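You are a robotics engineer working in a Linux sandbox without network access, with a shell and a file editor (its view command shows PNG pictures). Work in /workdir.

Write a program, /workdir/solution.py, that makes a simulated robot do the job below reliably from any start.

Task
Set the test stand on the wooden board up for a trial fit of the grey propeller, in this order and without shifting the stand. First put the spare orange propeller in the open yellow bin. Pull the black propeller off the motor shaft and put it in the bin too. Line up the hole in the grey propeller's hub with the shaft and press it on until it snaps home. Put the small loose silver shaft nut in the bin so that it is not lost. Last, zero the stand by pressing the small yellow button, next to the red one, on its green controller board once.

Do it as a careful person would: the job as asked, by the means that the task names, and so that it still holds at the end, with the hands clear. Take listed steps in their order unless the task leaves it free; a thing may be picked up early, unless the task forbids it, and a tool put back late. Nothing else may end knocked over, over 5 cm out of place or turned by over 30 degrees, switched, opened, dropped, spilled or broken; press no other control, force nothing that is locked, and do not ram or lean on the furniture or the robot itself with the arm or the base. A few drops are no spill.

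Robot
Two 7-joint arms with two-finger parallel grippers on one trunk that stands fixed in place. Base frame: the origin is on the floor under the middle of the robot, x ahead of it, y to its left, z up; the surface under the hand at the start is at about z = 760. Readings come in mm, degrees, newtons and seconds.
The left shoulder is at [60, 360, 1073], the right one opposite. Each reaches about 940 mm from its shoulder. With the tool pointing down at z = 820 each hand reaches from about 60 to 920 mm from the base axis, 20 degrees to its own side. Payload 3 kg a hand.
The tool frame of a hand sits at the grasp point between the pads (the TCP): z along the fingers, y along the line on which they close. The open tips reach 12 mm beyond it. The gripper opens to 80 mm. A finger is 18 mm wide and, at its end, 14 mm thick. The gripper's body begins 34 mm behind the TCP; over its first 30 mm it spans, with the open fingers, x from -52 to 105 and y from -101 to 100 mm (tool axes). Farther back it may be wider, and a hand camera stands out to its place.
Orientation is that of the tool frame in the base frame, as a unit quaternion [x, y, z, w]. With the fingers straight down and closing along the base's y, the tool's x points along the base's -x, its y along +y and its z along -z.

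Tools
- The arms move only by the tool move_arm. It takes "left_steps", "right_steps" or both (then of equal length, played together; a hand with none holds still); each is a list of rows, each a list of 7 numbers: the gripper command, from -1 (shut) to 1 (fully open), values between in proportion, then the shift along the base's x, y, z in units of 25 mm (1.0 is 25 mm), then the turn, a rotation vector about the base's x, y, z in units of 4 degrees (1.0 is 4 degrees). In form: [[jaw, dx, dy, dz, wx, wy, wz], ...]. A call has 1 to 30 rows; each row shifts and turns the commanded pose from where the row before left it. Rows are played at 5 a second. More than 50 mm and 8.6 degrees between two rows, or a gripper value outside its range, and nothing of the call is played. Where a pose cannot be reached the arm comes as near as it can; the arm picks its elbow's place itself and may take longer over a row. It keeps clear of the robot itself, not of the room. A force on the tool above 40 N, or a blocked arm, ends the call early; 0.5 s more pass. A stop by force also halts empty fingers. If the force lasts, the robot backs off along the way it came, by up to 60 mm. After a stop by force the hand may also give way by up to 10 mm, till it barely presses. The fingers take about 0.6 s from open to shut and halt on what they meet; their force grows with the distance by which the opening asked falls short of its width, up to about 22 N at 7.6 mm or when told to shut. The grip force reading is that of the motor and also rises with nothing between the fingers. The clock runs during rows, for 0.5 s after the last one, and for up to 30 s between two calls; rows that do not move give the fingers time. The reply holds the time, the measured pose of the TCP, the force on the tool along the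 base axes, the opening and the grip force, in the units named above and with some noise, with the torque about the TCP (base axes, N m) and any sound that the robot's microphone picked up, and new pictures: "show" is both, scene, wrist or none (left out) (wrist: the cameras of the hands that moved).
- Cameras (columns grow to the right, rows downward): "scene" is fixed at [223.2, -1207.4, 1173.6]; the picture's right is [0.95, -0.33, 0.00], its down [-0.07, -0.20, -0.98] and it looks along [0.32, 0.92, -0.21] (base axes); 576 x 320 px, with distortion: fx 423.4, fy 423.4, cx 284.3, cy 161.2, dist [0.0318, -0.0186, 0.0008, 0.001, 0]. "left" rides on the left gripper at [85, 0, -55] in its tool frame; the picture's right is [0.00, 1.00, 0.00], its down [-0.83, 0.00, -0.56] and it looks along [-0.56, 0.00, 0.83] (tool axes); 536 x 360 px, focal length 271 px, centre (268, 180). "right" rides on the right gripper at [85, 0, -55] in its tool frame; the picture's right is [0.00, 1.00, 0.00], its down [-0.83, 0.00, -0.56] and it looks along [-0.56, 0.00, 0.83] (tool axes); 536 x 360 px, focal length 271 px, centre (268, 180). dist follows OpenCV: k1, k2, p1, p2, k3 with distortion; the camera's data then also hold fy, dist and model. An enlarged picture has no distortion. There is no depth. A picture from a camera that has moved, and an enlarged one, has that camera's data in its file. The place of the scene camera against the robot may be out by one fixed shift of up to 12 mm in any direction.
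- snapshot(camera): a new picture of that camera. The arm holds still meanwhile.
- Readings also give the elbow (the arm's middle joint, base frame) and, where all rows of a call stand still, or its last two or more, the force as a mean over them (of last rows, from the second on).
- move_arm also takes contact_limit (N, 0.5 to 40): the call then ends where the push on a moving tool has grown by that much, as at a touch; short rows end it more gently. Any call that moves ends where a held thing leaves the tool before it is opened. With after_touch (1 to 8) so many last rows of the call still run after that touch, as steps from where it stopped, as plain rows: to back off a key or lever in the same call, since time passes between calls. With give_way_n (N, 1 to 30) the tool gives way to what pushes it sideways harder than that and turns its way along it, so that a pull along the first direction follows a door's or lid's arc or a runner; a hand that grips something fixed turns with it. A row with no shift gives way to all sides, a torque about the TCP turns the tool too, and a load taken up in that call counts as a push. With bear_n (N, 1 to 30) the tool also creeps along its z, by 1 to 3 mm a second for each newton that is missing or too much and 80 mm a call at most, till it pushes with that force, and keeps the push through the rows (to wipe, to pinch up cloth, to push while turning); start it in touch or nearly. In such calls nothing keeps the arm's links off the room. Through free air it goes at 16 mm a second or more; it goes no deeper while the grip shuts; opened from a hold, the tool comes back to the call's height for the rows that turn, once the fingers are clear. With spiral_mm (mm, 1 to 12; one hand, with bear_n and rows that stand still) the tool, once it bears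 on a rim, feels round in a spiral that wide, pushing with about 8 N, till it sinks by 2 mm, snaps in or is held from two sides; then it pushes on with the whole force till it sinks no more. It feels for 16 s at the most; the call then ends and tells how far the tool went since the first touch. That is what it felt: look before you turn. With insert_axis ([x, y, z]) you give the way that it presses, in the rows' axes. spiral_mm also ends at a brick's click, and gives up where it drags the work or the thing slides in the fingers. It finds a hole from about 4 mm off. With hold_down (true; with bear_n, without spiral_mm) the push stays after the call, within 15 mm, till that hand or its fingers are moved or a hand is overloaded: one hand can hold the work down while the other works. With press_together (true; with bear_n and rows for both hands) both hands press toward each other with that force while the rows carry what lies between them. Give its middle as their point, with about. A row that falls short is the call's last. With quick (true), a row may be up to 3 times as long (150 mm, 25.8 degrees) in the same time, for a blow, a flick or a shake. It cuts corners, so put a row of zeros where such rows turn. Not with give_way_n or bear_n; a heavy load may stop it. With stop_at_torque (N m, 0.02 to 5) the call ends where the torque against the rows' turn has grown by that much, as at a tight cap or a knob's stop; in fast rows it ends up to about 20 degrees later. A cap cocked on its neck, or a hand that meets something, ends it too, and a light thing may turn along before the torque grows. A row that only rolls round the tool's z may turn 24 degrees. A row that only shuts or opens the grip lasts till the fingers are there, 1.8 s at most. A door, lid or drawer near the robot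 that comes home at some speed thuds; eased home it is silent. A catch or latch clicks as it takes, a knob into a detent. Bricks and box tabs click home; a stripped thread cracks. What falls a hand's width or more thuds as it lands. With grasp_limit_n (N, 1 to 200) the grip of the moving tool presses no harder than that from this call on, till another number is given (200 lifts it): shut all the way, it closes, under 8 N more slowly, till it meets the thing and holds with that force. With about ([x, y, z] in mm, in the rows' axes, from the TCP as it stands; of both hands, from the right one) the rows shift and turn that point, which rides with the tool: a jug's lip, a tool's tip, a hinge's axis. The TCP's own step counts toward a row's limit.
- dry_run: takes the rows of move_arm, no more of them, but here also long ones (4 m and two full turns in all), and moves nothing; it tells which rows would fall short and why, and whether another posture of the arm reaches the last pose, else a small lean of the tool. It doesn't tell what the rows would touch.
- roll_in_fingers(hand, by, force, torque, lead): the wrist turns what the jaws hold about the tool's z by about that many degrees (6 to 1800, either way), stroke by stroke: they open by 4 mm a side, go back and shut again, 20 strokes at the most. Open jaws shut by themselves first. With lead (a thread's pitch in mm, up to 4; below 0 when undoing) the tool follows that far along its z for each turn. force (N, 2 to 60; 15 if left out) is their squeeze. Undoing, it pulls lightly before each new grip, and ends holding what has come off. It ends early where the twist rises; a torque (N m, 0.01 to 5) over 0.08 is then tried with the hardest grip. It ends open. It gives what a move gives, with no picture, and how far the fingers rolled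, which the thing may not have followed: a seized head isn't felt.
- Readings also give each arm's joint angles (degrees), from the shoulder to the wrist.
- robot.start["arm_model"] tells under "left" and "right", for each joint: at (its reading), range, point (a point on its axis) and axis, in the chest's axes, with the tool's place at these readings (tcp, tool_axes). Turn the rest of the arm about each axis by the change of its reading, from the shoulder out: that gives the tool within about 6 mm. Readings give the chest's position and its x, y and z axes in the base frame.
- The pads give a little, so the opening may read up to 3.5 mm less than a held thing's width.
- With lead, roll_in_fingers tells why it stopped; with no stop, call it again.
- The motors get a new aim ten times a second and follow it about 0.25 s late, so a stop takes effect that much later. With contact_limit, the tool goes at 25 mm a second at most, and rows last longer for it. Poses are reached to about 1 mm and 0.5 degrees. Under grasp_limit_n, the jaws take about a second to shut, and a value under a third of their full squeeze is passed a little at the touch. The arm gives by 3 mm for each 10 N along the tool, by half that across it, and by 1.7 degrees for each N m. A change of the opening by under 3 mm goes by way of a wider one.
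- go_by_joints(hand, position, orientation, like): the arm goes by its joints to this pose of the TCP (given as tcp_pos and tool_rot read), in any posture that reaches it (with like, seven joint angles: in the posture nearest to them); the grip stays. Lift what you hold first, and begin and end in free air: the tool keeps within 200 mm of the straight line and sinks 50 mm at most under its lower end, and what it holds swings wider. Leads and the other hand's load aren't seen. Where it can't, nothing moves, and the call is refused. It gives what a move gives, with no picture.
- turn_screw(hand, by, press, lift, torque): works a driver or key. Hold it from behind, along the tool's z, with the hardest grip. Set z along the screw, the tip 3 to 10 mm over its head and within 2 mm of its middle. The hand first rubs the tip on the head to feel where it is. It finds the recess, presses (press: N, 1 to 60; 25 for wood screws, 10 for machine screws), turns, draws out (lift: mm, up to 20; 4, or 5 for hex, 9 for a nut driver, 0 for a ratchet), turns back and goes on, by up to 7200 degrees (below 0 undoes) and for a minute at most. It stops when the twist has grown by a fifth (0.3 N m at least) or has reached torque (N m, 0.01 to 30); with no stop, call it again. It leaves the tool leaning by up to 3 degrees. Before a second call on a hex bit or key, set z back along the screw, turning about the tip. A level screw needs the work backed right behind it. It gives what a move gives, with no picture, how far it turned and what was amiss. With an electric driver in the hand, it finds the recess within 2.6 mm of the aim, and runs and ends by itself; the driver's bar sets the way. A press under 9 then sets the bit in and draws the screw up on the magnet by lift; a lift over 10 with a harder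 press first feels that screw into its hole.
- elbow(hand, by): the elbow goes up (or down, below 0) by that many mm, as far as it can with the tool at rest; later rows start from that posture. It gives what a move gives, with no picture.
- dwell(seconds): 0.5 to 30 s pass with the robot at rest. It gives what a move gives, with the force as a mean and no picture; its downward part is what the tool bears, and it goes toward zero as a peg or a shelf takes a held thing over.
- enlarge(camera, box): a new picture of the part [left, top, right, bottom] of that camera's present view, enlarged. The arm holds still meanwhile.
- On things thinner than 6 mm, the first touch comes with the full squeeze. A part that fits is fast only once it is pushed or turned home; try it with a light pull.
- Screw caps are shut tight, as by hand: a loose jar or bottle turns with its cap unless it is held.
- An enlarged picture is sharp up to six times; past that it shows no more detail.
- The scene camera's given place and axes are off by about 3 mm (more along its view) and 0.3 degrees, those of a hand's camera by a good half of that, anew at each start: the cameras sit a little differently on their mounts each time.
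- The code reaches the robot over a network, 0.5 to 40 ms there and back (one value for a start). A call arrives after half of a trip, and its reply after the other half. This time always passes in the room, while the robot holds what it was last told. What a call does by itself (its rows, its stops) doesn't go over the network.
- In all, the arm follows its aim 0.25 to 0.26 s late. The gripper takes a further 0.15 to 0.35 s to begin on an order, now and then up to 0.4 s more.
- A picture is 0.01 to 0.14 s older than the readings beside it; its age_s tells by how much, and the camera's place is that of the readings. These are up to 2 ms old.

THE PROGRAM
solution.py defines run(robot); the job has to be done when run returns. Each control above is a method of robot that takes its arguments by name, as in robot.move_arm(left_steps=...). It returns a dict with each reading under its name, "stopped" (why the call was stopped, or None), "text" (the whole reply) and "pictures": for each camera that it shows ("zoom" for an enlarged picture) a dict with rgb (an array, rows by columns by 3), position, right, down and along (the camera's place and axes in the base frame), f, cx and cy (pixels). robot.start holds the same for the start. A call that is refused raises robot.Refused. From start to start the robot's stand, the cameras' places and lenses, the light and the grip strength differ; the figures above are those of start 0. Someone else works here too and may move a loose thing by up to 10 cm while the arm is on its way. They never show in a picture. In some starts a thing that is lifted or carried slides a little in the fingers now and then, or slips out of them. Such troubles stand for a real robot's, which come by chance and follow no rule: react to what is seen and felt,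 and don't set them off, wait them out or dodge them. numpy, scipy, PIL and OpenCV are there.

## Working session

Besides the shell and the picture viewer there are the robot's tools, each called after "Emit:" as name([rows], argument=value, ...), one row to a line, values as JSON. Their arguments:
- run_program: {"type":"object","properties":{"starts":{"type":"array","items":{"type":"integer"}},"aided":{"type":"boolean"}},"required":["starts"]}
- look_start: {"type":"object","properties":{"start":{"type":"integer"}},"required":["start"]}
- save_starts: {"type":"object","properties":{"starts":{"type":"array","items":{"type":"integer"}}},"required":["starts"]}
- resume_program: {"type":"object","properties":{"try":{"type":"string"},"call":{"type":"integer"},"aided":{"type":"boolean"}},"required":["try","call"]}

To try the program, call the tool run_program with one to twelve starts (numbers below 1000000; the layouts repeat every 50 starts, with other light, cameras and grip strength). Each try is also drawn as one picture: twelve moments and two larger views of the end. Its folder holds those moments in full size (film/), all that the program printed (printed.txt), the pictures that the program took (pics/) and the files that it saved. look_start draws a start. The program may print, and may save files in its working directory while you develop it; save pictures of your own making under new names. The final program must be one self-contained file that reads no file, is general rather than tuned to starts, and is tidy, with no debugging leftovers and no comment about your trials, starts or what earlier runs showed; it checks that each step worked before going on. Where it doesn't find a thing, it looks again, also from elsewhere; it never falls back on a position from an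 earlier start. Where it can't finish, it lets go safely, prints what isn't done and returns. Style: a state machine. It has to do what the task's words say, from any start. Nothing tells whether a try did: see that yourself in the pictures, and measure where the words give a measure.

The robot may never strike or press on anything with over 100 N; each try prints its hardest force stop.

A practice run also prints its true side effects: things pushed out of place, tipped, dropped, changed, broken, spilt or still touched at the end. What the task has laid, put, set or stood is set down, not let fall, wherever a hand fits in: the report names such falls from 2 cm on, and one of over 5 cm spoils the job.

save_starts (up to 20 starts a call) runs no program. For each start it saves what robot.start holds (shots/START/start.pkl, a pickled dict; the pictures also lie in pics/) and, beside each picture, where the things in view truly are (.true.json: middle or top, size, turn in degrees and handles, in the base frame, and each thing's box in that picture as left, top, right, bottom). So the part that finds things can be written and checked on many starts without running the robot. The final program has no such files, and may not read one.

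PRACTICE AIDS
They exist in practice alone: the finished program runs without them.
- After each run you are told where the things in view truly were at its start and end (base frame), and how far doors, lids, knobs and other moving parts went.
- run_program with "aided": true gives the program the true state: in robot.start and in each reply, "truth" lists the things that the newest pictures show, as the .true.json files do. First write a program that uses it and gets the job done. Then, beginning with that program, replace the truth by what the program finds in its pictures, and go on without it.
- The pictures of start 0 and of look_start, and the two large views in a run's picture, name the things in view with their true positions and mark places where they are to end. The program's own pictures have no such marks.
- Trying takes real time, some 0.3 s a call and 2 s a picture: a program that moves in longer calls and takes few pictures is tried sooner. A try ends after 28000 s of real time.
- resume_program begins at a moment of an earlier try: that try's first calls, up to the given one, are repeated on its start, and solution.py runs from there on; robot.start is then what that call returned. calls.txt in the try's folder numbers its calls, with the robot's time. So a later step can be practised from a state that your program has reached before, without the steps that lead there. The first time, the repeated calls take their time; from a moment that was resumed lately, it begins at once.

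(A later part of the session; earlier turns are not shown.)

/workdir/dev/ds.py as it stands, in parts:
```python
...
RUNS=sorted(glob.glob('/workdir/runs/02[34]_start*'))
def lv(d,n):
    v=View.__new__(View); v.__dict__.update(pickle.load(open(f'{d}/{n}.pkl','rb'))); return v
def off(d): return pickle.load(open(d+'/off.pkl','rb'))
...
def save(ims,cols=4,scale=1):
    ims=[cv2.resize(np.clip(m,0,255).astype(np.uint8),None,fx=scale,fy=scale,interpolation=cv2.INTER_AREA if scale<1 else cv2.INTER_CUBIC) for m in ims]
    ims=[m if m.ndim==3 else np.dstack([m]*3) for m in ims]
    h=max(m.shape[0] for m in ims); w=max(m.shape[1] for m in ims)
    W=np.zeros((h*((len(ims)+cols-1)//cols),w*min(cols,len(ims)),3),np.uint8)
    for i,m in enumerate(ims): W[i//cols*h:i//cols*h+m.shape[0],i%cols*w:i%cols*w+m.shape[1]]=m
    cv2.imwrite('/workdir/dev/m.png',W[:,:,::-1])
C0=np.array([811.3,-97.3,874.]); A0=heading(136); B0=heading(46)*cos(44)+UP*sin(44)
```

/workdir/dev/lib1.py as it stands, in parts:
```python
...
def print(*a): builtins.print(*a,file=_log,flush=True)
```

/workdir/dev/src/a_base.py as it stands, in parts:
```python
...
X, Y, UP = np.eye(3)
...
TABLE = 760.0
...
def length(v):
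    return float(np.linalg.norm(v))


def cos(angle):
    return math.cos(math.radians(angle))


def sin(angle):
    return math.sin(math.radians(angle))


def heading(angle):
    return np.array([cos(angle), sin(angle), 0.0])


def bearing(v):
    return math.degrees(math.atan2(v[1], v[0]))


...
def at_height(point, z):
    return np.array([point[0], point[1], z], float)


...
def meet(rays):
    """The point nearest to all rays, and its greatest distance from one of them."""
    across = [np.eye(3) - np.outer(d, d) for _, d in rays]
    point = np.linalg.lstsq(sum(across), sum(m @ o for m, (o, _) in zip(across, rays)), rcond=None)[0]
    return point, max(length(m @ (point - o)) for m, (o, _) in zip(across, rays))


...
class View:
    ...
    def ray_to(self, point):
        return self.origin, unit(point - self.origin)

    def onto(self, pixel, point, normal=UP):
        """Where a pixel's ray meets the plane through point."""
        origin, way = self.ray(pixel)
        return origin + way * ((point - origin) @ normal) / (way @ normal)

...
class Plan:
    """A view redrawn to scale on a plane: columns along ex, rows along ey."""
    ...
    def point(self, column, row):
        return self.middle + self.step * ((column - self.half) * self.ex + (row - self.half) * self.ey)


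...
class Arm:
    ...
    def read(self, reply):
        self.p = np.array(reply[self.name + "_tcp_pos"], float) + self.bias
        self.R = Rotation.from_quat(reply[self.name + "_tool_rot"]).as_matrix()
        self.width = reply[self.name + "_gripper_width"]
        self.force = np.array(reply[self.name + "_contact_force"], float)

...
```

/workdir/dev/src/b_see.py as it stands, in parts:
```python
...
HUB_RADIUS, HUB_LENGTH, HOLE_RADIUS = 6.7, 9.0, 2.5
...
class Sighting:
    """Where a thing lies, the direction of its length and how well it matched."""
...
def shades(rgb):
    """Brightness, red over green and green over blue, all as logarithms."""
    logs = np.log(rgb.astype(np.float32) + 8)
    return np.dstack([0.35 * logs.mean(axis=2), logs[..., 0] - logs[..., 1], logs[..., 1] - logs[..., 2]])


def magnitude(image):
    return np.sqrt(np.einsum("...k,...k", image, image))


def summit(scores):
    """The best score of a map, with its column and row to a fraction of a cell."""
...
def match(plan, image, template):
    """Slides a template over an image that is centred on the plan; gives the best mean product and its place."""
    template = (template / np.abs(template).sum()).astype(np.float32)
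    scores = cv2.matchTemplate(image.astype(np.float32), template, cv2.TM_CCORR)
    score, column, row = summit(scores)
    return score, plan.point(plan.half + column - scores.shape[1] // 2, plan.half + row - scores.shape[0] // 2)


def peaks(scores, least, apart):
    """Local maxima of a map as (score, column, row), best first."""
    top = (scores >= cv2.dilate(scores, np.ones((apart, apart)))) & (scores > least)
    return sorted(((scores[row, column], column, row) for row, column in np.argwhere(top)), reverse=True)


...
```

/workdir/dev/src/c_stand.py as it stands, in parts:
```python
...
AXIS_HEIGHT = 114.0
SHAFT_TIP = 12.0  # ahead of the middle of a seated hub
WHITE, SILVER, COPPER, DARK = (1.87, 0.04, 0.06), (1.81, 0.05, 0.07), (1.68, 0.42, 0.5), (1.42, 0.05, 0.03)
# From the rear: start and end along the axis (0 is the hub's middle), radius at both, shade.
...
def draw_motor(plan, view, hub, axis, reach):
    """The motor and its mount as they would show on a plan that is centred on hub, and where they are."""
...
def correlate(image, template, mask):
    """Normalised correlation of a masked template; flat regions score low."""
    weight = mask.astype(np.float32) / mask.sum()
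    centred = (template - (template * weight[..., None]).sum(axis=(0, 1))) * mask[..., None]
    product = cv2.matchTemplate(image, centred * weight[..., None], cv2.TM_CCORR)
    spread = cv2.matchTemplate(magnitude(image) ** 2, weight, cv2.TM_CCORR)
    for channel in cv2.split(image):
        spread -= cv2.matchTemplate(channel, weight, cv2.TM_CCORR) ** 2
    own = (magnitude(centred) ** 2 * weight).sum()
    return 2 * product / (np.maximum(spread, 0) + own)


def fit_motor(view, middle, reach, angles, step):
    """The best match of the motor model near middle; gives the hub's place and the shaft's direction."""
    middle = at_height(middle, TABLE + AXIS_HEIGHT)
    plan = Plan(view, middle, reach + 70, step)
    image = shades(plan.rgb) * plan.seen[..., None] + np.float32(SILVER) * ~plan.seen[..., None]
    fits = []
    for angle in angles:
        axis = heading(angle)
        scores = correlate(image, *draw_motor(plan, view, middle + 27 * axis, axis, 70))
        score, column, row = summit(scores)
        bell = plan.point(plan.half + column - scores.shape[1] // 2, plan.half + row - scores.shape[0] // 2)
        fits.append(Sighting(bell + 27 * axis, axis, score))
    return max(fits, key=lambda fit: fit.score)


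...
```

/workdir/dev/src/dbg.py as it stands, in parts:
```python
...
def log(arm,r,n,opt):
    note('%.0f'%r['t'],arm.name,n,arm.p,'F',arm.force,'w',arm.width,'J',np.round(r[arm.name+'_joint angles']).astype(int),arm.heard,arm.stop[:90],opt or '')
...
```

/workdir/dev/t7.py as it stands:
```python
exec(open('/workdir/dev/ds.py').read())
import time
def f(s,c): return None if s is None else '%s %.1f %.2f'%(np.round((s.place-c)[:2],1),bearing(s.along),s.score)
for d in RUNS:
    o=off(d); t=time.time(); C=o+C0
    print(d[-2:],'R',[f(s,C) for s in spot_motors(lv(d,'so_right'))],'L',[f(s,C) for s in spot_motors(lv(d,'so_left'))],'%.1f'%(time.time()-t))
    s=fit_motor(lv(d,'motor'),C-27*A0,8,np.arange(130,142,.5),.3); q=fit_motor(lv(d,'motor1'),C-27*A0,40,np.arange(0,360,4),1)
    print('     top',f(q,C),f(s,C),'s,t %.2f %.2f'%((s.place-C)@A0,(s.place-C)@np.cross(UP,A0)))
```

```bash
cd /workdir/dev; sed -i 's|weight = mask.astype(np.float32) / mask.sum()|weight = (mask / mask.sum()).astype(np.float32)|' src/c_stand.py; python t7.py | tr -d "'"
```

```text
10 R [[3.  1.3] 130.0 0.75, [ -74.2 -366.4] 110.0 0.71, [-285.9 -117.1] -170.0 0.52] L [[-2.3 -1.2] 140.0 0.74, [-79.9 434.1] -150.0 0.64, [-20.4 438. ] -150.0 0.61] 32.9
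     top [-0.1  0.8] 136.0 0.79 [-0.4  0.3] 136.5 0.80 s,t 0.46 0.05
11 R [[ -83.5 -380.9] 110.0 0.67, [ 1.  -1.1] 130.0 0.65, [ -18.5 -390.9] 120.0 0.44] L [[-93.9 421.8] -150.0 0.61, [-31.5  78.9] 140.0 0.49, [-208.5  490.7] -100.0 0.45] 42.8
     top [0.7 0.2] 136.0 0.77 [0.  0.3] 136.5 0.78 s,t 0.19 -0.20
13 R [[ -62.3 -377.7] 110.0 0.69, [-2.4 -1.4] 140.0 0.67, [-62.7 -71.5] 180.0 0.48] L [[-0.3 -1. ] 140.0 0.72, [-65.8 421.5] -150.0 0.61, [-149.6  464.1] -60.0 0.54] 37.7
     top [0.9 1. ] 136.0 0.76 [1.2 0.8] 135.5 0.81 s,t -0.29 -1.36
14 R [[ -75.  -363.9] 110.0 0.71, [0.4 1.6] 130.0 0.70, [-75.6 -60.5] -170.0 0.42] L [[-0.9 -1.5] 140.0 0.68, [-79.8 433.9] -150.0 0.59, [-22.  439.6] -160.0 0.55] 36.8
     top [0.3 0.6] 136.0 0.75 [0.1 0.1] 137.0 0.80 s,t 0.04 -0.12
15 R [[0.5 0.4] 130.0 0.69, [ -70.9 -379.8] 110.0 0.68, [-286.2 -129.4] -170.0 0.58] L [[-0.1 -1.5] 140.0 0.79, [-82.2 420.5] -150.0 0.63, [-255.5   -2.7] 60.0 0.58] 34.5
     top [0.5 0.7] 136.0 0.76 [1.1 1.4] 135.0 0.80 s,t 0.16 -1.74
16 R [[0.4 0.4] 130.0 0.74, [ -84.6 -367.5] 110.0 0.71, [-88.  -61.2] -170.0 0.47] L [[-2.3  0.4] 140.0 0.74, [-93.9 437.8] -160.0 0.66, [-201.9  537.3] -90.0 0.57] 39.5
     top [0.1 0. ] 136.0 0.80 [-0.2 -0.4] 137.0 0.81 s,t -0.12 0.46
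19 R [[0.8 1.5] 130.0 0.73, [ -87.2 -376.9] 110.0 0.72, [-301.9 -180.7] 180.0 0.59] L [[-91.7 415.8] -140.0 0.66, [-300.6  -22.7] 170.0 0.60, [-203.9  491.8] -90.0 0.50] 38.6
     top [-0.1 -0. ] 136.0 0.78 [-0.1 -0.2] 136.0 0.82 s,t -0.09 0.18
24 R [[-0.3  0.6] 130.0 0.72, [ -75.3 -366.7] 110.0 0.70, [-287.4 -188.5] 170.0 0.60] L [[ 2.4 -1.2] 140.0 0.73, [-78.5 434.3] -150.0 0.61, [-20.4 438.2] -150.0 0.53] 34.6
     top [-0.4  0.4] 136.0 0.77 [-1.  -0.6] 138.0 0.79 s,t 0.32 1.12
32 R [[ -48.9 -379.8] 110.0 0.70, [-2.8 -2.3] 140.0 0.67, [  25.5 -388.8] 110.0 0.44] L [[-0.8 -1.5] 140.0 0.77, [-53.6 416.8] -140.0 0.60, [-135.   444.8] -50.0 0.57] 35.2
     top [1.  0.1] 136.0 0.80 [ 0.2 -0.5] 137.5 0.79 s,t -0.43 0.23
40 R [[ -87.8 -376.7] 110.0 0.74, [1.1 1.2] 130.0 0.73, [-88.3 -71.2] 180.0 0.48] L [[-92.5 424.6] -150.0 0.64, [-299.   -20.6] 160.0 0.58, [-209.   491.8] -90.0 0.52] 38.4
     top [ 0.4 -0. ] 136.0 0.77 [ 0.4 -0.4] 137.0 0.83 s,t -0.50 0.01
42 R [[ -49.  -375.9] 100.0 0.72, [-0.1  1.2] 130.0 0.72, [ 232.9 -491.3] -160.0 0.65] L [[-1.1 -2.5] 140.0 0.75, [-54.9 417.3] -140.0 0.61, [-138.   447.1] -50.0 0.57] 35.8
     top [ 1.  -0.2] 136.0 0.82 [ 0.4 -0.3] 136.5 0.83 s,t -0.53 -0.06
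```

```bash
cd /workdir/dev; python - <<'E'
s=open('src/c_stand.py').read()
a=s.index('def fit_motor')
s=s[:a]+'''def slopes(image, blur):
    """How strongly an image changes along its columns and along its rows, from 0 to 1."""
    smooth = cv2.GaussianBlur(image, (0, 0), blur)
    return np.dstack([np.tanh(magnitude(cv2.Sobel(smooth, -1, *way)) * blur * 2.5) for way in ((1, 0), (0, 1))])


def fit_motor(view, middle, reach, angles, step):
    """The best match of the motor model near middle; gives the hub's place and the shaft's direction."""
    middle = at_height(middle, TABLE + AXIS_HEIGHT)
    mean = float(np.mean(angles))
    plan = Plan(view, middle, reach + 70, step, heading(mean), heading(mean + 90))
    image = shades(plan.rgb) * plan.seen[..., None] + np.float32(SILVER) * ~plan.seen[..., None]
    fits = []
    for angle in angles:
        axis = heading(angle)
        model, mask = draw_motor(plan, view, middle + 27 * axis, axis, 70)
        scores = correlate(image, model, mask)
        if step < 0.5:
            edges = slopes(model, 1) ** 2
            scores = (scores + cv2.matchTemplate(slopes(image, 1.5), edges / edges.sum(), cv2.TM_CCORR)) / 2
        score, column, row = summit(scores)
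        bell = plan.point(plan.half + column - scores.shape[1] // 2, plan.half + row - scores.shape[0] // 2)
        fits.append(Sighting(bell + 27 * axis, axis, score))
    return max(fits, key=lambda fit: fit.score)


def light_green(shade):
    return (shade[..., 0] > 1.62) & (shade[..., 1] < -0.04) & (shade[..., 2] > 0.1) & (shade[..., 2] < 0.55)


def spot_boards(view):
    """Middles of light green circuit boards."""
    plan = Plan(view, view.onto(view.centre, UP * (TABLE + 20)), 420, 2)
    green = cv2.GaussianBlur((light_green(shades(plan.rgb)) & plan.seen).astype(np.float32), (0, 0), 10)
    return [Sighting(plan.point(column, row), X, score) for score, column, row in peaks(green, 0.08, 41)[:3]]


def spot_motor(view, board):
    """Tries the motor model on the copper-coloured patches round a circuit board."""
    plan = Plan(view, at_height(board, TABLE + AXIS_HEIGHT), 200, 2)
    shade = shades(plan.rgb)
    copper = np.exp(-(magnitude(shade - np.float32(COPPER)) / 0.22) ** 2) * plan.seen
    light = np.exp(-(magnitude(shade - np.float32(WHITE)) / 0.2) ** 2) * plan.seen
    patches = (cv2.GaussianBlur(copper, (0, 0), 3) - cv2.GaussianBlur(copper, (0, 0), 12)) * cv2.GaussianBlur(light, (0, 0), 12)
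    patches *= np.hypot(plan.x, plan.y) < 170
    fits = [fit_motor(view, plan.point(column, row), 20, range(0, 360, 10), 2) for _, column, row in peaks(patches, 0.003, 15)[:5]]
    return max((fit for fit in fits if fit.score > 0.55), key=lambda fit: fit.score, default=None)
'''
open('src/c_stand.py','w').write(s)
E
cat > t7.py <<'E'
exec(open('/workdir/dev/ds.py').read())
import time
def f(s,c): return None if s is None else '%s %.1f %.2f'%(np.round((s.place-c)[:2],1),bearing(s.along),s.score)
for d in RUNS:
    o=off(d); t=time.time(); C=o+C0
    for n in ('so_right','so_left'):
        v=lv(d,n); B=spot_boards(v)
        print(d[-2:],n[3],[(np.round((b.place-o)[:2]).astype(int).tolist(),'%.2f'%b.score,f(spot_motor(v,b.place),C)) for b in B],'%.1f'%(time.time()-t),end=' ')
    s=fit_motor(lv(d,'motor'),C-27*A0,8,np.arange(130,142,.5),.3)
    print('\n     top',f(s,C),'s,t %.2f %.2f'%((s.place-C)@A0,(s.place-C)@np.cross(UP,A0)))
E
python t7.py | tr -d "'"
```

```text
10 r [([902, -209], 0.50, [2.8 1.3] 130.0 0.75), ([1010, -99], 0.09, [1.2 0.5] 130.0 0.73)] 10.6 10 l [([1201, 386], 0.85, [348.7 496. ] 170.0 0.56), ([895, -224], 0.31, [-2.6 -0.8] 140.0 0.73)] 21.4 
     top [-0.4  0.1] 136.5 0.74 s,t 0.35 0.20
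11 r [([903, -208], 0.42, [ 2.7 -0.3] 130.0 0.64)] 5.8 11 l [([901, -217], 0.38, None), ([1011, 509], 0.25, [257.7 748.9] -110.0 0.57), ([1005, -99], 0.12, None)] 20.6 
     top [-0.   0.1] 136.5 0.75 s,t 0.07 -0.06
13 r [([902, -206], 0.49, [-1.3 -0.7] 140.0 0.66), ([1006, -96], 0.16, [-3.9 -1.3] 140.0 0.67)] 11.2 13 l [([1205, 362], 0.56, None), ([1009, 510], 0.25, None), ([897, -224], 0.22, [-0.2 -1. ] 140.0 0.71)] 25.5 
     top [0.6 0.3] 136.5 0.75 s,t -0.28 -0.64
14 r [([901, -206], 0.50, [0.5 1.4] 130.0 0.70), ([1007, -96], 0.18, [-1.1  1.3] 130.0 0.69)] 10.8 14 l [([1204, 389], 0.97, None), ([898, -233], 0.32, [-0.7 -1.2] 140.0 0.66)] 23.2 
     top [0.1 0.1] 136.5 0.75 s,t 0.03 -0.12
15 r [([919, -190], 0.26, [-0.  -0.1] 130.0 0.68), ([1019, -98], 0.10, None)] 10.9 15 l [([1204, 364], 0.77, [383.2 464.8] -80.0 0.64), ([898, -218], 0.41, [-0.4 -1. ] 140.0 0.78), ([1010, 506], 0.29, [150.9 585.4] -160.0 0.62)] 23.9 
     top [0.  0.1] 137.0 0.72 s,t 0.02 -0.05
16 r [([903, -206], 0.46, [2.1 1.1] 130.0 0.74)] 6.0 16 l [([898, -216], 0.30, [-1.9  0.5] 140.0 0.72)] 12.3 
     top [-0.  -0.3] 136.5 0.75 s,t -0.15 0.21
19 r [([905, -204], 0.55, [1.8 2. ] 130.0 0.72)] 5.5 19 l [([899, -219], 0.44, None), ([1009, 507], 0.17, [300.  441.7] -100.0 0.67)] 15.1 
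     top [-0.4 -0.8] 137.0 0.76 s,t -0.22 0.87
24 r [([899, -209], 0.56, [-0.5  0.7] 130.0 0.71), ([1011, -101], 0.09, [-1.4  0.6] 130.0 0.71)] 9.7 24 l [([1201, 392], 0.95, [349.2 499. ] 170.0 0.58), ([901, -228], 0.38, [ 2.2 -0.8] 140.0 0.73)] 19.3 
     top [-0.4 -0.1] 136.5 0.74 s,t 0.18 0.35
32 r [([901, -209], 0.54, [-3.1 -2.2] 140.0 0.66), ([1003, -99], 0.14, [-4.2 -2.4] 140.0 0.65)] 11.0 32 l [([1004, 508], 0.23, None), ([1202, 350], 0.23, None), ([892, -228], 0.16, [-0.8 -1.6] 140.0 0.75)] 21.2 
     top [ 0.2 -0.4] 137.0 0.75 s,t -0.40 0.11
40 r [([900, -204], 0.59, [0.9 1.5] 130.0 0.72)] 6.0 40 l [([900, -214], 0.36, None), ([1018, 516], 0.24, [265.3 758.6] -110.0 0.56)] 15.0 
     top [ 0.6 -0.1] 136.0 0.75 s,t -0.50 -0.37
42 r [([902, -204], 0.57, [0.4 2. ] 130.0 0.73), ([1002, -96], 0.20, [-3.2 -0.5] 140.0 0.72)] 12.2 42 l [([1001, 504], 0.26, None), ([891, -230], 0.18, [-1.1 -2.4] 140.0 0.74), ([1001, -104], 0.14, [-1.1 -2.4] 140.0 0.74)] 25.5 
     top [ 0.5 -0.4] 136.5 0.76 s,t -0.61 -0.02
```

```bash
cd /workdir/dev; cat > v7.py <<'E'
exec(open('/workdir/dev/ds.py').read())
ims=[]; a=heading(136.5); ex=np.cross(UP,a)
for n,s,r in (('f1',2,80),('f1z',12,20),('f2z',12,20),('h1z',12,20)):
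  for d in RUNS[:12:2]+[RUNS[3]]:
    o=off(d)
    p=Plan(lv(d,n),o+C0+s*a,r,r/110,ex,-UP); m=p.rgb*(0.5+0.5*p.seen[...,None]); m[p.half,::8]=(0,255,0); m[::8,p.half]=(0,255,0); ims.append(m)
save(ims,7,1)
E
python v7.py
```

```text
(no output)
```

View /workdir/dev/m.png

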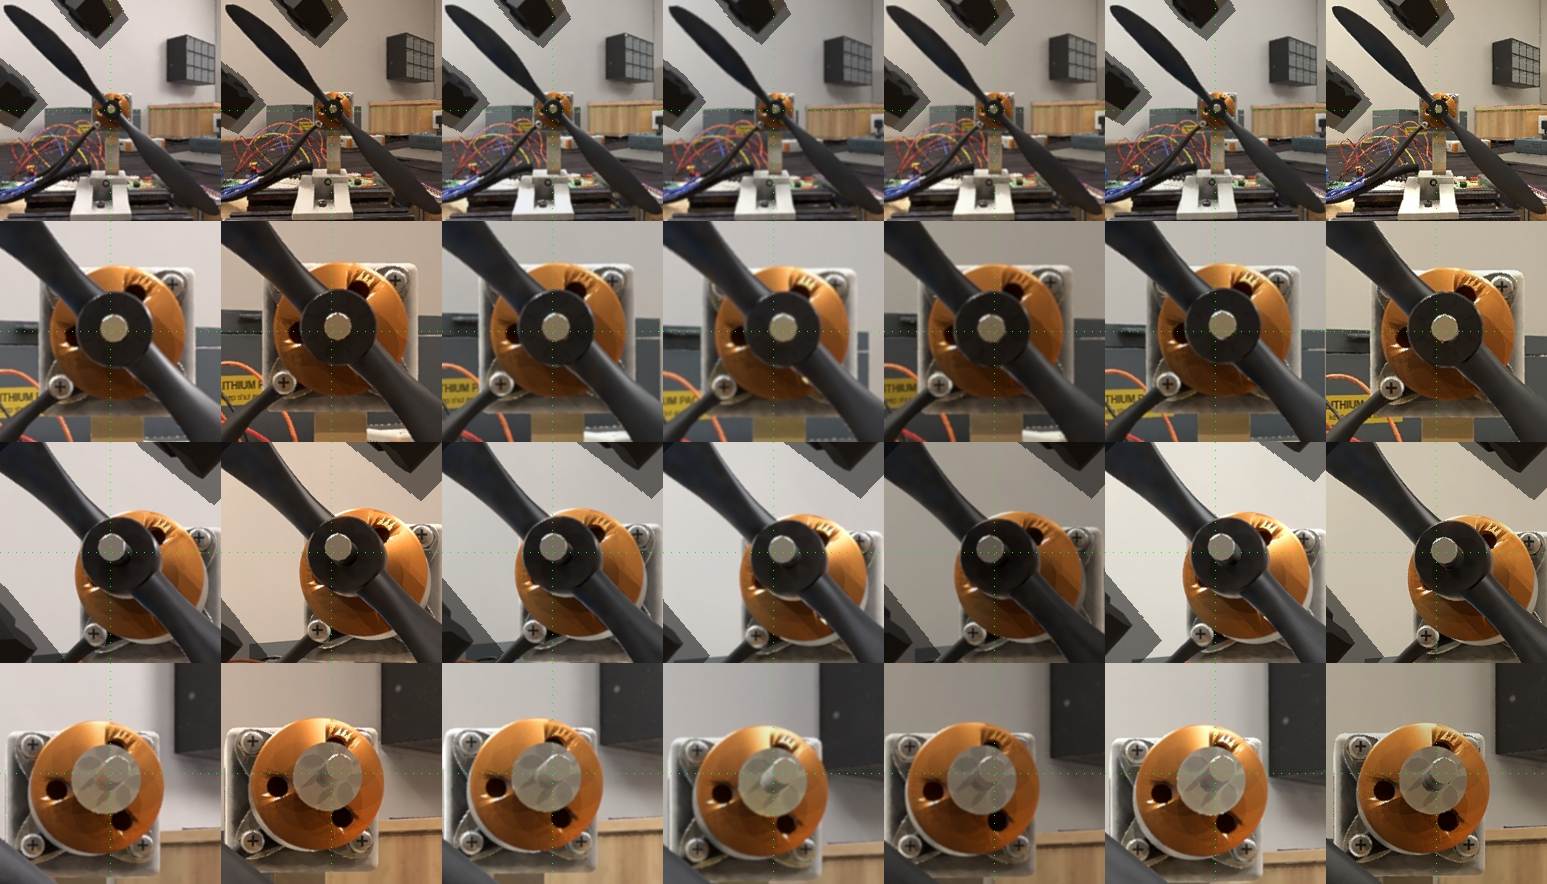

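```bash
cd /workdir/dev; cat > v8.py <<'E'
exec(open('/workdir/dev/ds.py').read())
ims=[]
for n,r in (('soz_right',50),('bt1',50),('bt1',18),('bt2',18)):
  for d in RUNS[:12:2]+[RUNS[3]]:
    o=off(d)
    p=Plan(lv(d,n),o+[910,-233,785.5]+(np.array([-3,25,0]) if r>30 else 0),r,r/110,X,-Y); m=p.rgb*(0.5+0.5*p.seen[...,None]); m[p.half,::8]=(0,0,255); m[::8,p.half]=(0,0,255); ims.append(m)
save(ims,7,1)
E
python v8.py
```

```text
(no output)
```

View /workdir/dev/m.png

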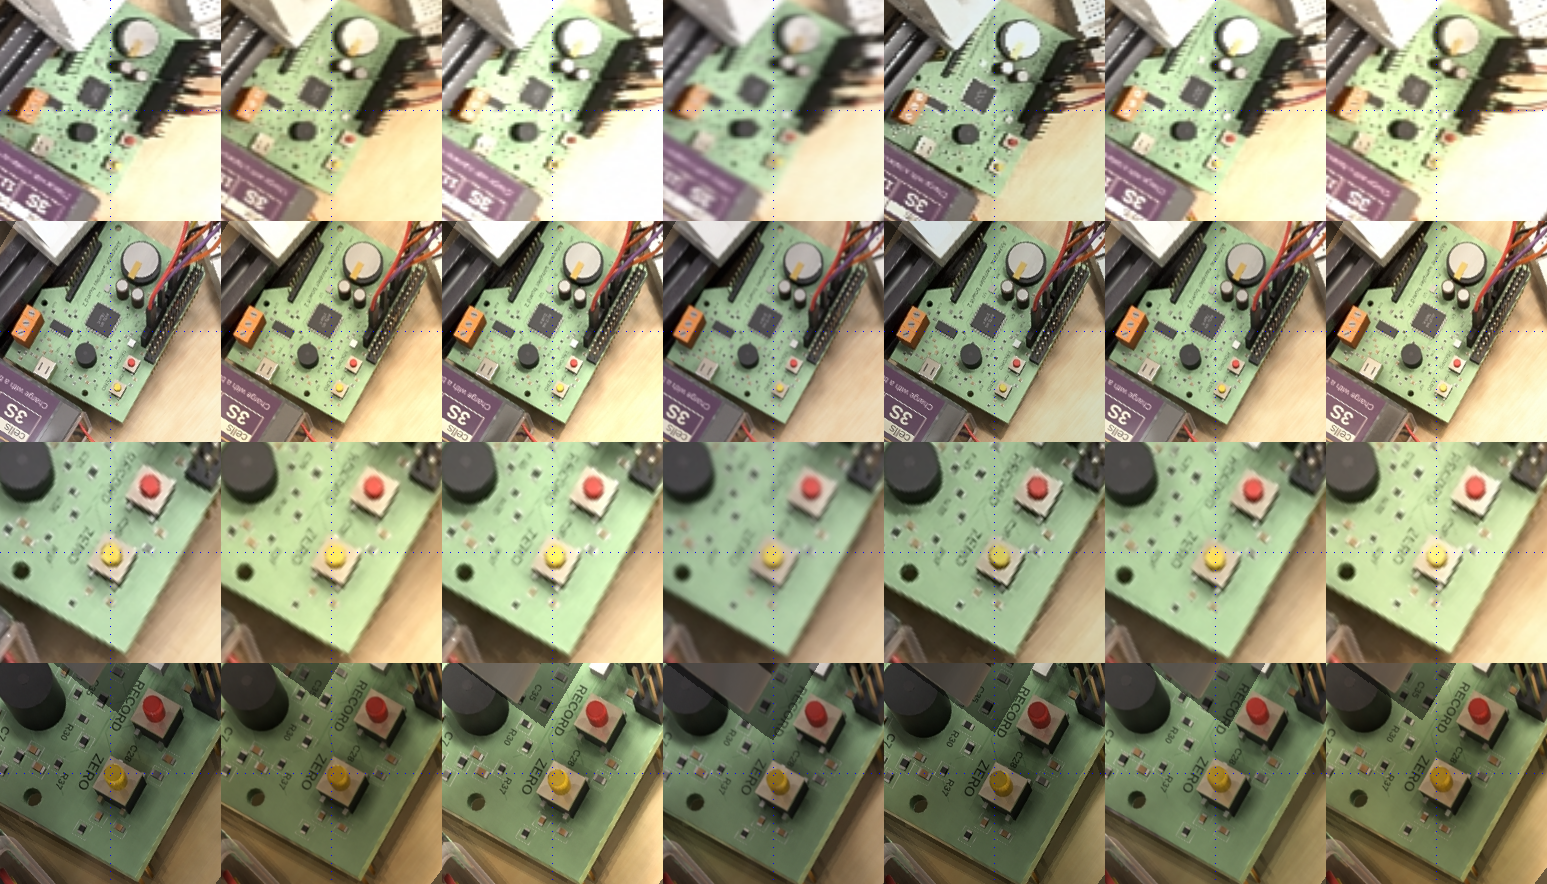

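```bash
cd /workdir/dev; cat >> src/c_stand.py <<'E'


def facing(view, middle, axis, reach, step):
    """The plan of a plane across the shaft."""
    return Plan(view, middle, reach, step, np.cross(UP, axis), UP)


def find_disc(plan, image, radius, surround):
    """A round patch that is higher in image than the ring about it; gives the difference and its middle."""
    size = int(surround / plan.step)
    apart = np.hypot(*np.mgrid[-size:size + 1, -size:size + 1]) * plan.step
    disc, ring = apart < radius, (apart > radius) & (apart < surround)
    contrast, place = match(plan, image, disc / disc.sum() - ring / ring.sum())
    return 2 * contrast, place


def find_shaft_tip(view, hub, axis):
    """The hub's middle, from the bright end of the shaft in the black hub."""
    plan = facing(view, hub + SHAFT_TIP * axis, axis, 13, 0.15)
    contrast, tip = find_disc(plan, np.log(plan.rgb.mean(axis=2) + 8), 2.4, 4.5)
    return tip - SHAFT_TIP * axis if contrast > 0.3 else None


def tint(plan):
    return np.clip(shades(plan.rgb)[..., 1:].sum(axis=2), 0.2, 0.8)


def find_flange(view, hub, axis):
    """The hub's middle, from the colourless flange in front of the copper bell."""
    plan = facing(view, hub + FLANGE * axis, axis, 16, 0.15)
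    contrast, flange = find_disc(plan, -tint(plan), HUB_RADIUS, 9)
    return flange - FLANGE * axis if contrast > 0.25 else None


def along_blades(plan, image, angle, near, far):
    """The mean of image on a line through the plan's middle."""
    ahead, aside = plan.x * cos(angle) + plan.y * sin(angle), plan.y * cos(angle) - plan.x * sin(angle)
    return image[(np.abs(aside) < 2) & (np.abs(ahead) > near) & (np.abs(ahead) < far) & plan.seen].mean()


def find_blades(view, hub, axis):
    """The direction of the black propeller's upper blade: the middle of the darkest line through the hub."""
    plan = facing(view, hub + 2 * axis, axis, 90, 0.7)
    light = np.log(plan.rgb.mean(axis=2) + 8)
    angles = np.arange(0, 180, 2)
    levels = np.array([along_blades(plan, light, angle, 9, 90) for angle in angles])
    depth = np.median(levels) - levels.min()
    if depth < 0.35:
        return None
    weights = np.maximum(levels.min() + depth / 2 - levels, 0)
    angle = np.degrees(np.angle(weights @ np.exp(2j * np.radians(angles)))) / 2 % 180
    return plan.ex * cos(angle) + plan.ey * sin(angle)


def blades_on_shaft(view, hub, axis, blade):
    """Whether colourless blade roots cover the copper bell on both sides of the hub."""
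    plan = facing(view, hub, axis, 14, 0.3)
    angle = math.degrees(math.atan2(blade @ plan.ey, blade @ plan.ex))
    levels = [along_blades(plan, tint(plan), angle + change, 8, 10.5) for change in range(-45, 135, 15)]
    return min(levels[:7]) < 0.33 and max(levels) > 0.55


def find_buttons(view, middle, reach):
    """The yellow and the red cap, a button's spacing apart on green, on the level of middle."""
    plan = Plan(view, middle, reach, 0.25)
    shade = shades(plan.rgb)
    green = cv2.blur(((shade[..., 1] < -0.02) & (shade[..., 2] > 0.05)).astype(np.float32), (81, 81))

    def caps(colour):
        spots = cv2.GaussianBlur(colour, (0, 0), 4) - cv2.dilate(cv2.medianBlur(colour[::4, ::4].copy(), 5), None).repeat(4, 0).repeat(4, 1)[:len(colour), :len(colour)] * 0 - cv2.GaussianBlur(colour, (0, 0), 12)
        return [(score, plan.point(column, row)) for score, column, row in peaks(spots * plan.seen * (green > 0.25), 0.06, 17)[:12]]

    yellows = caps(np.clip(shade[..., 2] - 1.5 * np.maximum(shade[..., 1] - 0.15, 0), 0.2, 0.9))
    reds = caps(np.clip(shade[..., 1] - np.maximum(shade[..., 2] - 0.1, 0), 0.1, 0.7))
    pairs = [(first * second, yellow, red) for first, yellow in yellows for second, red in reds
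             if abs(length(yellow - red) - BUTTON_SPACING) < 2]
    return max(pairs, key=lambda pair: pair[0])[1:] if pairs else None
E
python - <<'E'
s=open('/workdir/dev/src/c_stand.py').read()
s=s.replace(" - cv2.dilate(cv2.medianBlur(colour[::4, ::4].copy(), 5), None).repeat(4, 0).repeat(4, 1)[:len(colour), :len(colour)] * 0","")
s=s.replace("SHAFT_TIP = 12.0  # ahead of the middle of a seated hub\n","SHAFT_TIP, FLANGE = 12.0, -3.2  # along the shaft, from the hub's place\nBUTTON_SPACING = 13.0\n")
open('/workdir/dev/src/c_stand.py','w').write(s)
E
cat > t8.py <<'E'
exec(open('/workdir/dev/ds.py').read())
a=heading(136.5); ex=np.cross(UP,a)
def g(p,C): return None if p is None else np.round([(p-C)@ex,(p-C)[2]],1)
for d in RUNS:
    o=off(d); C=o+C0; N=C+[1,2,2]; N=N-a*((N-C)@a)
    b=find_blades(lv(d,'f1'),C,a)
    print(d[-2:],g(find_shaft_tip(lv(d,'f1z'),N,a),C),g(find_shaft_tip(lv(d,'f2z'),N,a),C),g(find_flange(lv(d,'h1z'),N,a),C),'%.1f'%math.degrees(math.asin(b[2])),[int(blades_on_shaft(lv(d,n),C,a,b)) for n in ('f1z','f2z','h1z')],end=' ')
    Bt=o+[910,-233,785]; vs=[lv(d,'bt1'),lv(d,'bt2')]
    r=[find_buttons(vs[0],o+[902,-206,780],60),find_buttons(vs[1],Bt,25)]
    if all(r):
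        y,e=meet([v.ray_to(q[0]) for v,q in zip(vs,r)]); rd,_=meet([v.ray_to(q[1]) for v,q in zip(vs,r)]); print(np.round(y-Bt,1),'%.2f %.0f'%(e,bearing(rd-y)),np.round(r[1][0]-Bt,1)[:2])
    else: print(r)
E
python t8.py
```

```text
10 [0.6 0.7] [0.3 1. ] [1.1 0.7] 47.5 [1, 1, 0] [ 0.2  0.2 -1.1] 0.26 62 [ 0.8 -0.2]
11 [-1.1  0.8] [-0.9  0.8] [-0.9  0.6] 46.7 [1, 1, 0] [ 0.1  0.8 -2.5] 0.07 61 [ 1. -1.]
13 [1.1 1.1] [1.2 1.1] [1.4 1. ] 47.6 [1, 1, 0] [ 0.6 -0.2 -0.8] 0.17 61 [ 1.  -0.5]
14 [1.5 0.7] [1.4 0.4] [1.4 0.4] 47.4 [1, 1, 0] [ 0.1 -0.  -1.4] 0.22 61 [ 0.8 -0.8]
15 [0.6 1. ] [0.2 1.1] [1.1 1. ] 47.0 [1, 1, 0] [ 0.2  0.4 -2.4] 0.03 61 [ 1.  -1.2]
16 [0.4 0.3] [0.1 0.2] [ 0.4 -0.1] 47.0 [1, 1, 0] [ 0.2 -0.  -1.7] 0.12 62 [ 0.8 -1.2]
19 [1.8 0.9] [1.6 0.7] [2.1 0.3] 47.5 [1, 1, 0] [-0.2  0.1 -1.7] 0.06 63 [ 0.5 -1. ]
24 [-0.4  0.9] [-0.2  0.5] [-0.4  0.4] 46.7 [1, 1, 0] [-0.3 -0.5 -1. ] 0.22 61 [ 0.2 -1. ]
32 [-0.6  0.8] [-0.8  0.7] [-0.3  0.6] 46.6 [1, 1, 0] [ 0.5 -0.4 -1.5] 0.12 62 [ 1.  -1.5]
40 [-0.6  0.3] [-0.8  0.7] [-0.6  0.2] 46.6 [1, 1, 0] [ 0.8 -0.9 -0.2] 0.28 59 [ 1.  -0.8]
42 [1.3 1.4] [1.1 1.1] [1.3 0.7] 47.5 [1, 1, 0] [ 0.1 -0.8  0.1] 0.29 63 [ 0.2 -0.5]
```

```bash
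cd /workdir/dev; for d in ../runs/023_start10 ../runs/024_start*; do echo -n "${d: -2} "; grep -B2 '>> deep' $d/log.txt | cut -c1-62 | sed 's/left//' | head -2 | tr '\n' '|'; grep '>> in hand' $d/log.txt | cut -c10-40; done; sed -n 1,60p e16.py | grep -n "amp\|click" | head
```

```text
10 54  2 [756.3 -92.2 874.1] F [-0.5  0.1 -0.5] w 32.2 J [  9|56  4 [755.4 -93.1 874.8] F [-2.3 -1.5  1.8] w 13.3 J [  9|d [-4.1  0.9  4.9] bell [ 827. 
11 55  2 [801.9 -38.  873.7] F [-0.1  0.4 -0.4] w 32.3 J [  2|57  4 [801.9 -38.1 873.7] F [ 0.4  0.  -0.7] w 13.1 J [  1|d [-7.3 -0.7 10.2] bell [ 827. 
13 55  2 [702.4 -38.1 874. ] F [-0.6 -0.7 -0.9] w 32.2 J [  2|57  4 [701.3 -38.8 874.9] F [-2.8 -1.7  1.8] w 13.1 J [  2|d [-7.   1.6  9.9] bell [ 827. 
14 54  6 [752.9 -88.3 874.7] F [-0.6  0.3  0.3] w 31.8 J [  3|56  4 [751.6 -89.  875.5] F [-2.9 -1.   3.4] w 13.2 J [  3|d [-6.3  0.7  9.8] bell [ 827. 
15 54  7 [755.9 -41.4 874.5] F [-0.1 -1.1  0.2] w 31.6 J [  0|56  4 [755.2 -41.9 875.1] F [-2.8 -0.8  1.2] w 13.2 J [  0|d [-3.6  0.2  6.7] bell [ 827. 
16 56  2 [805.6 -91.8 873.6] F [ 0.3  1.  -0.3] w 32.3 J [  8|58  4 [805.  -92.4 874. ] F [-2.2 -0.7  2.1] w 13.4 J [  8|d [-4.9 -0.2  6.3] bell [ 827. 
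19 55  7 [804.4 -40.5 873.5] F [-0.2 -0.2  0.6] w 32.0 J [  2|57  4 [803.  -41.3 874.5] F [-2.8 -0.6  2.4] w 13.2 J [  2|d [-5.7  0.5  7.6] bell [ 827. 
24 55  2 [754.4 -89.6 874.6] F [ 0.4 -0.8  0. ] w 31.8 J [  4|57  4 [754.2 -90.5 875.1] F [-1.7 -0.4  2.3] w 13.4 J [  4|d [-5.  -0.1  7.1] bell [ 827. 
32 54  2 [652.8 -38.7 874.1] F [ 0.5  0.5 -0.6] w 31.7 J [  8|56  4 [652.7 -38.7 873.9] F [0.  0.  0.1] w 13.3 J [  8  4|d [-6.8 -0.8  9.3] bell [ 827. 
40 53  7 [805.9 -42.  874.5] F [ 0.3 -0.9  0. ] w 32.7 J [  3|55  4 [805.7 -42.2 874.7] F [-0.9 -0.5  0.7] w 13.5 J [  3|d [-3.5 -0.2  5.7] bell [ 827. 
42 55  2 [652.1 -38.3 874.1] F [ 0.6 -0.1 -0.7] w 32.4 J [  7|57  4 [651.2 -39.2 875.3] F [-2.6 -0.7  1.7] w 13.2 J [  7|d [-6.9  0.7  9.7] bell [ 827. 
16:    for of,amp,kw in [(-2,8,{}),(-2,5,{}),(-2,8,dict(contact_limit=5,after_touch=1)),(-4,8,{}),(-.5,8,{})]:
21:        A.settle(Pb+[0,0,amp+1],step=10,tol=.8)
23:            r=mv([[0,0,-amp-.6],[0,0,amp]],**kw); c=r['text'].count('click')
25:        e=A.p-Pb-[0,0,amp]
26:        r2=mv([[0,0,10]]); print('>>',of,amp,len(kw),t and t['centre'],i,e,'clicks',c,r2['text'].count('click'),'touch' in r['text'])
```

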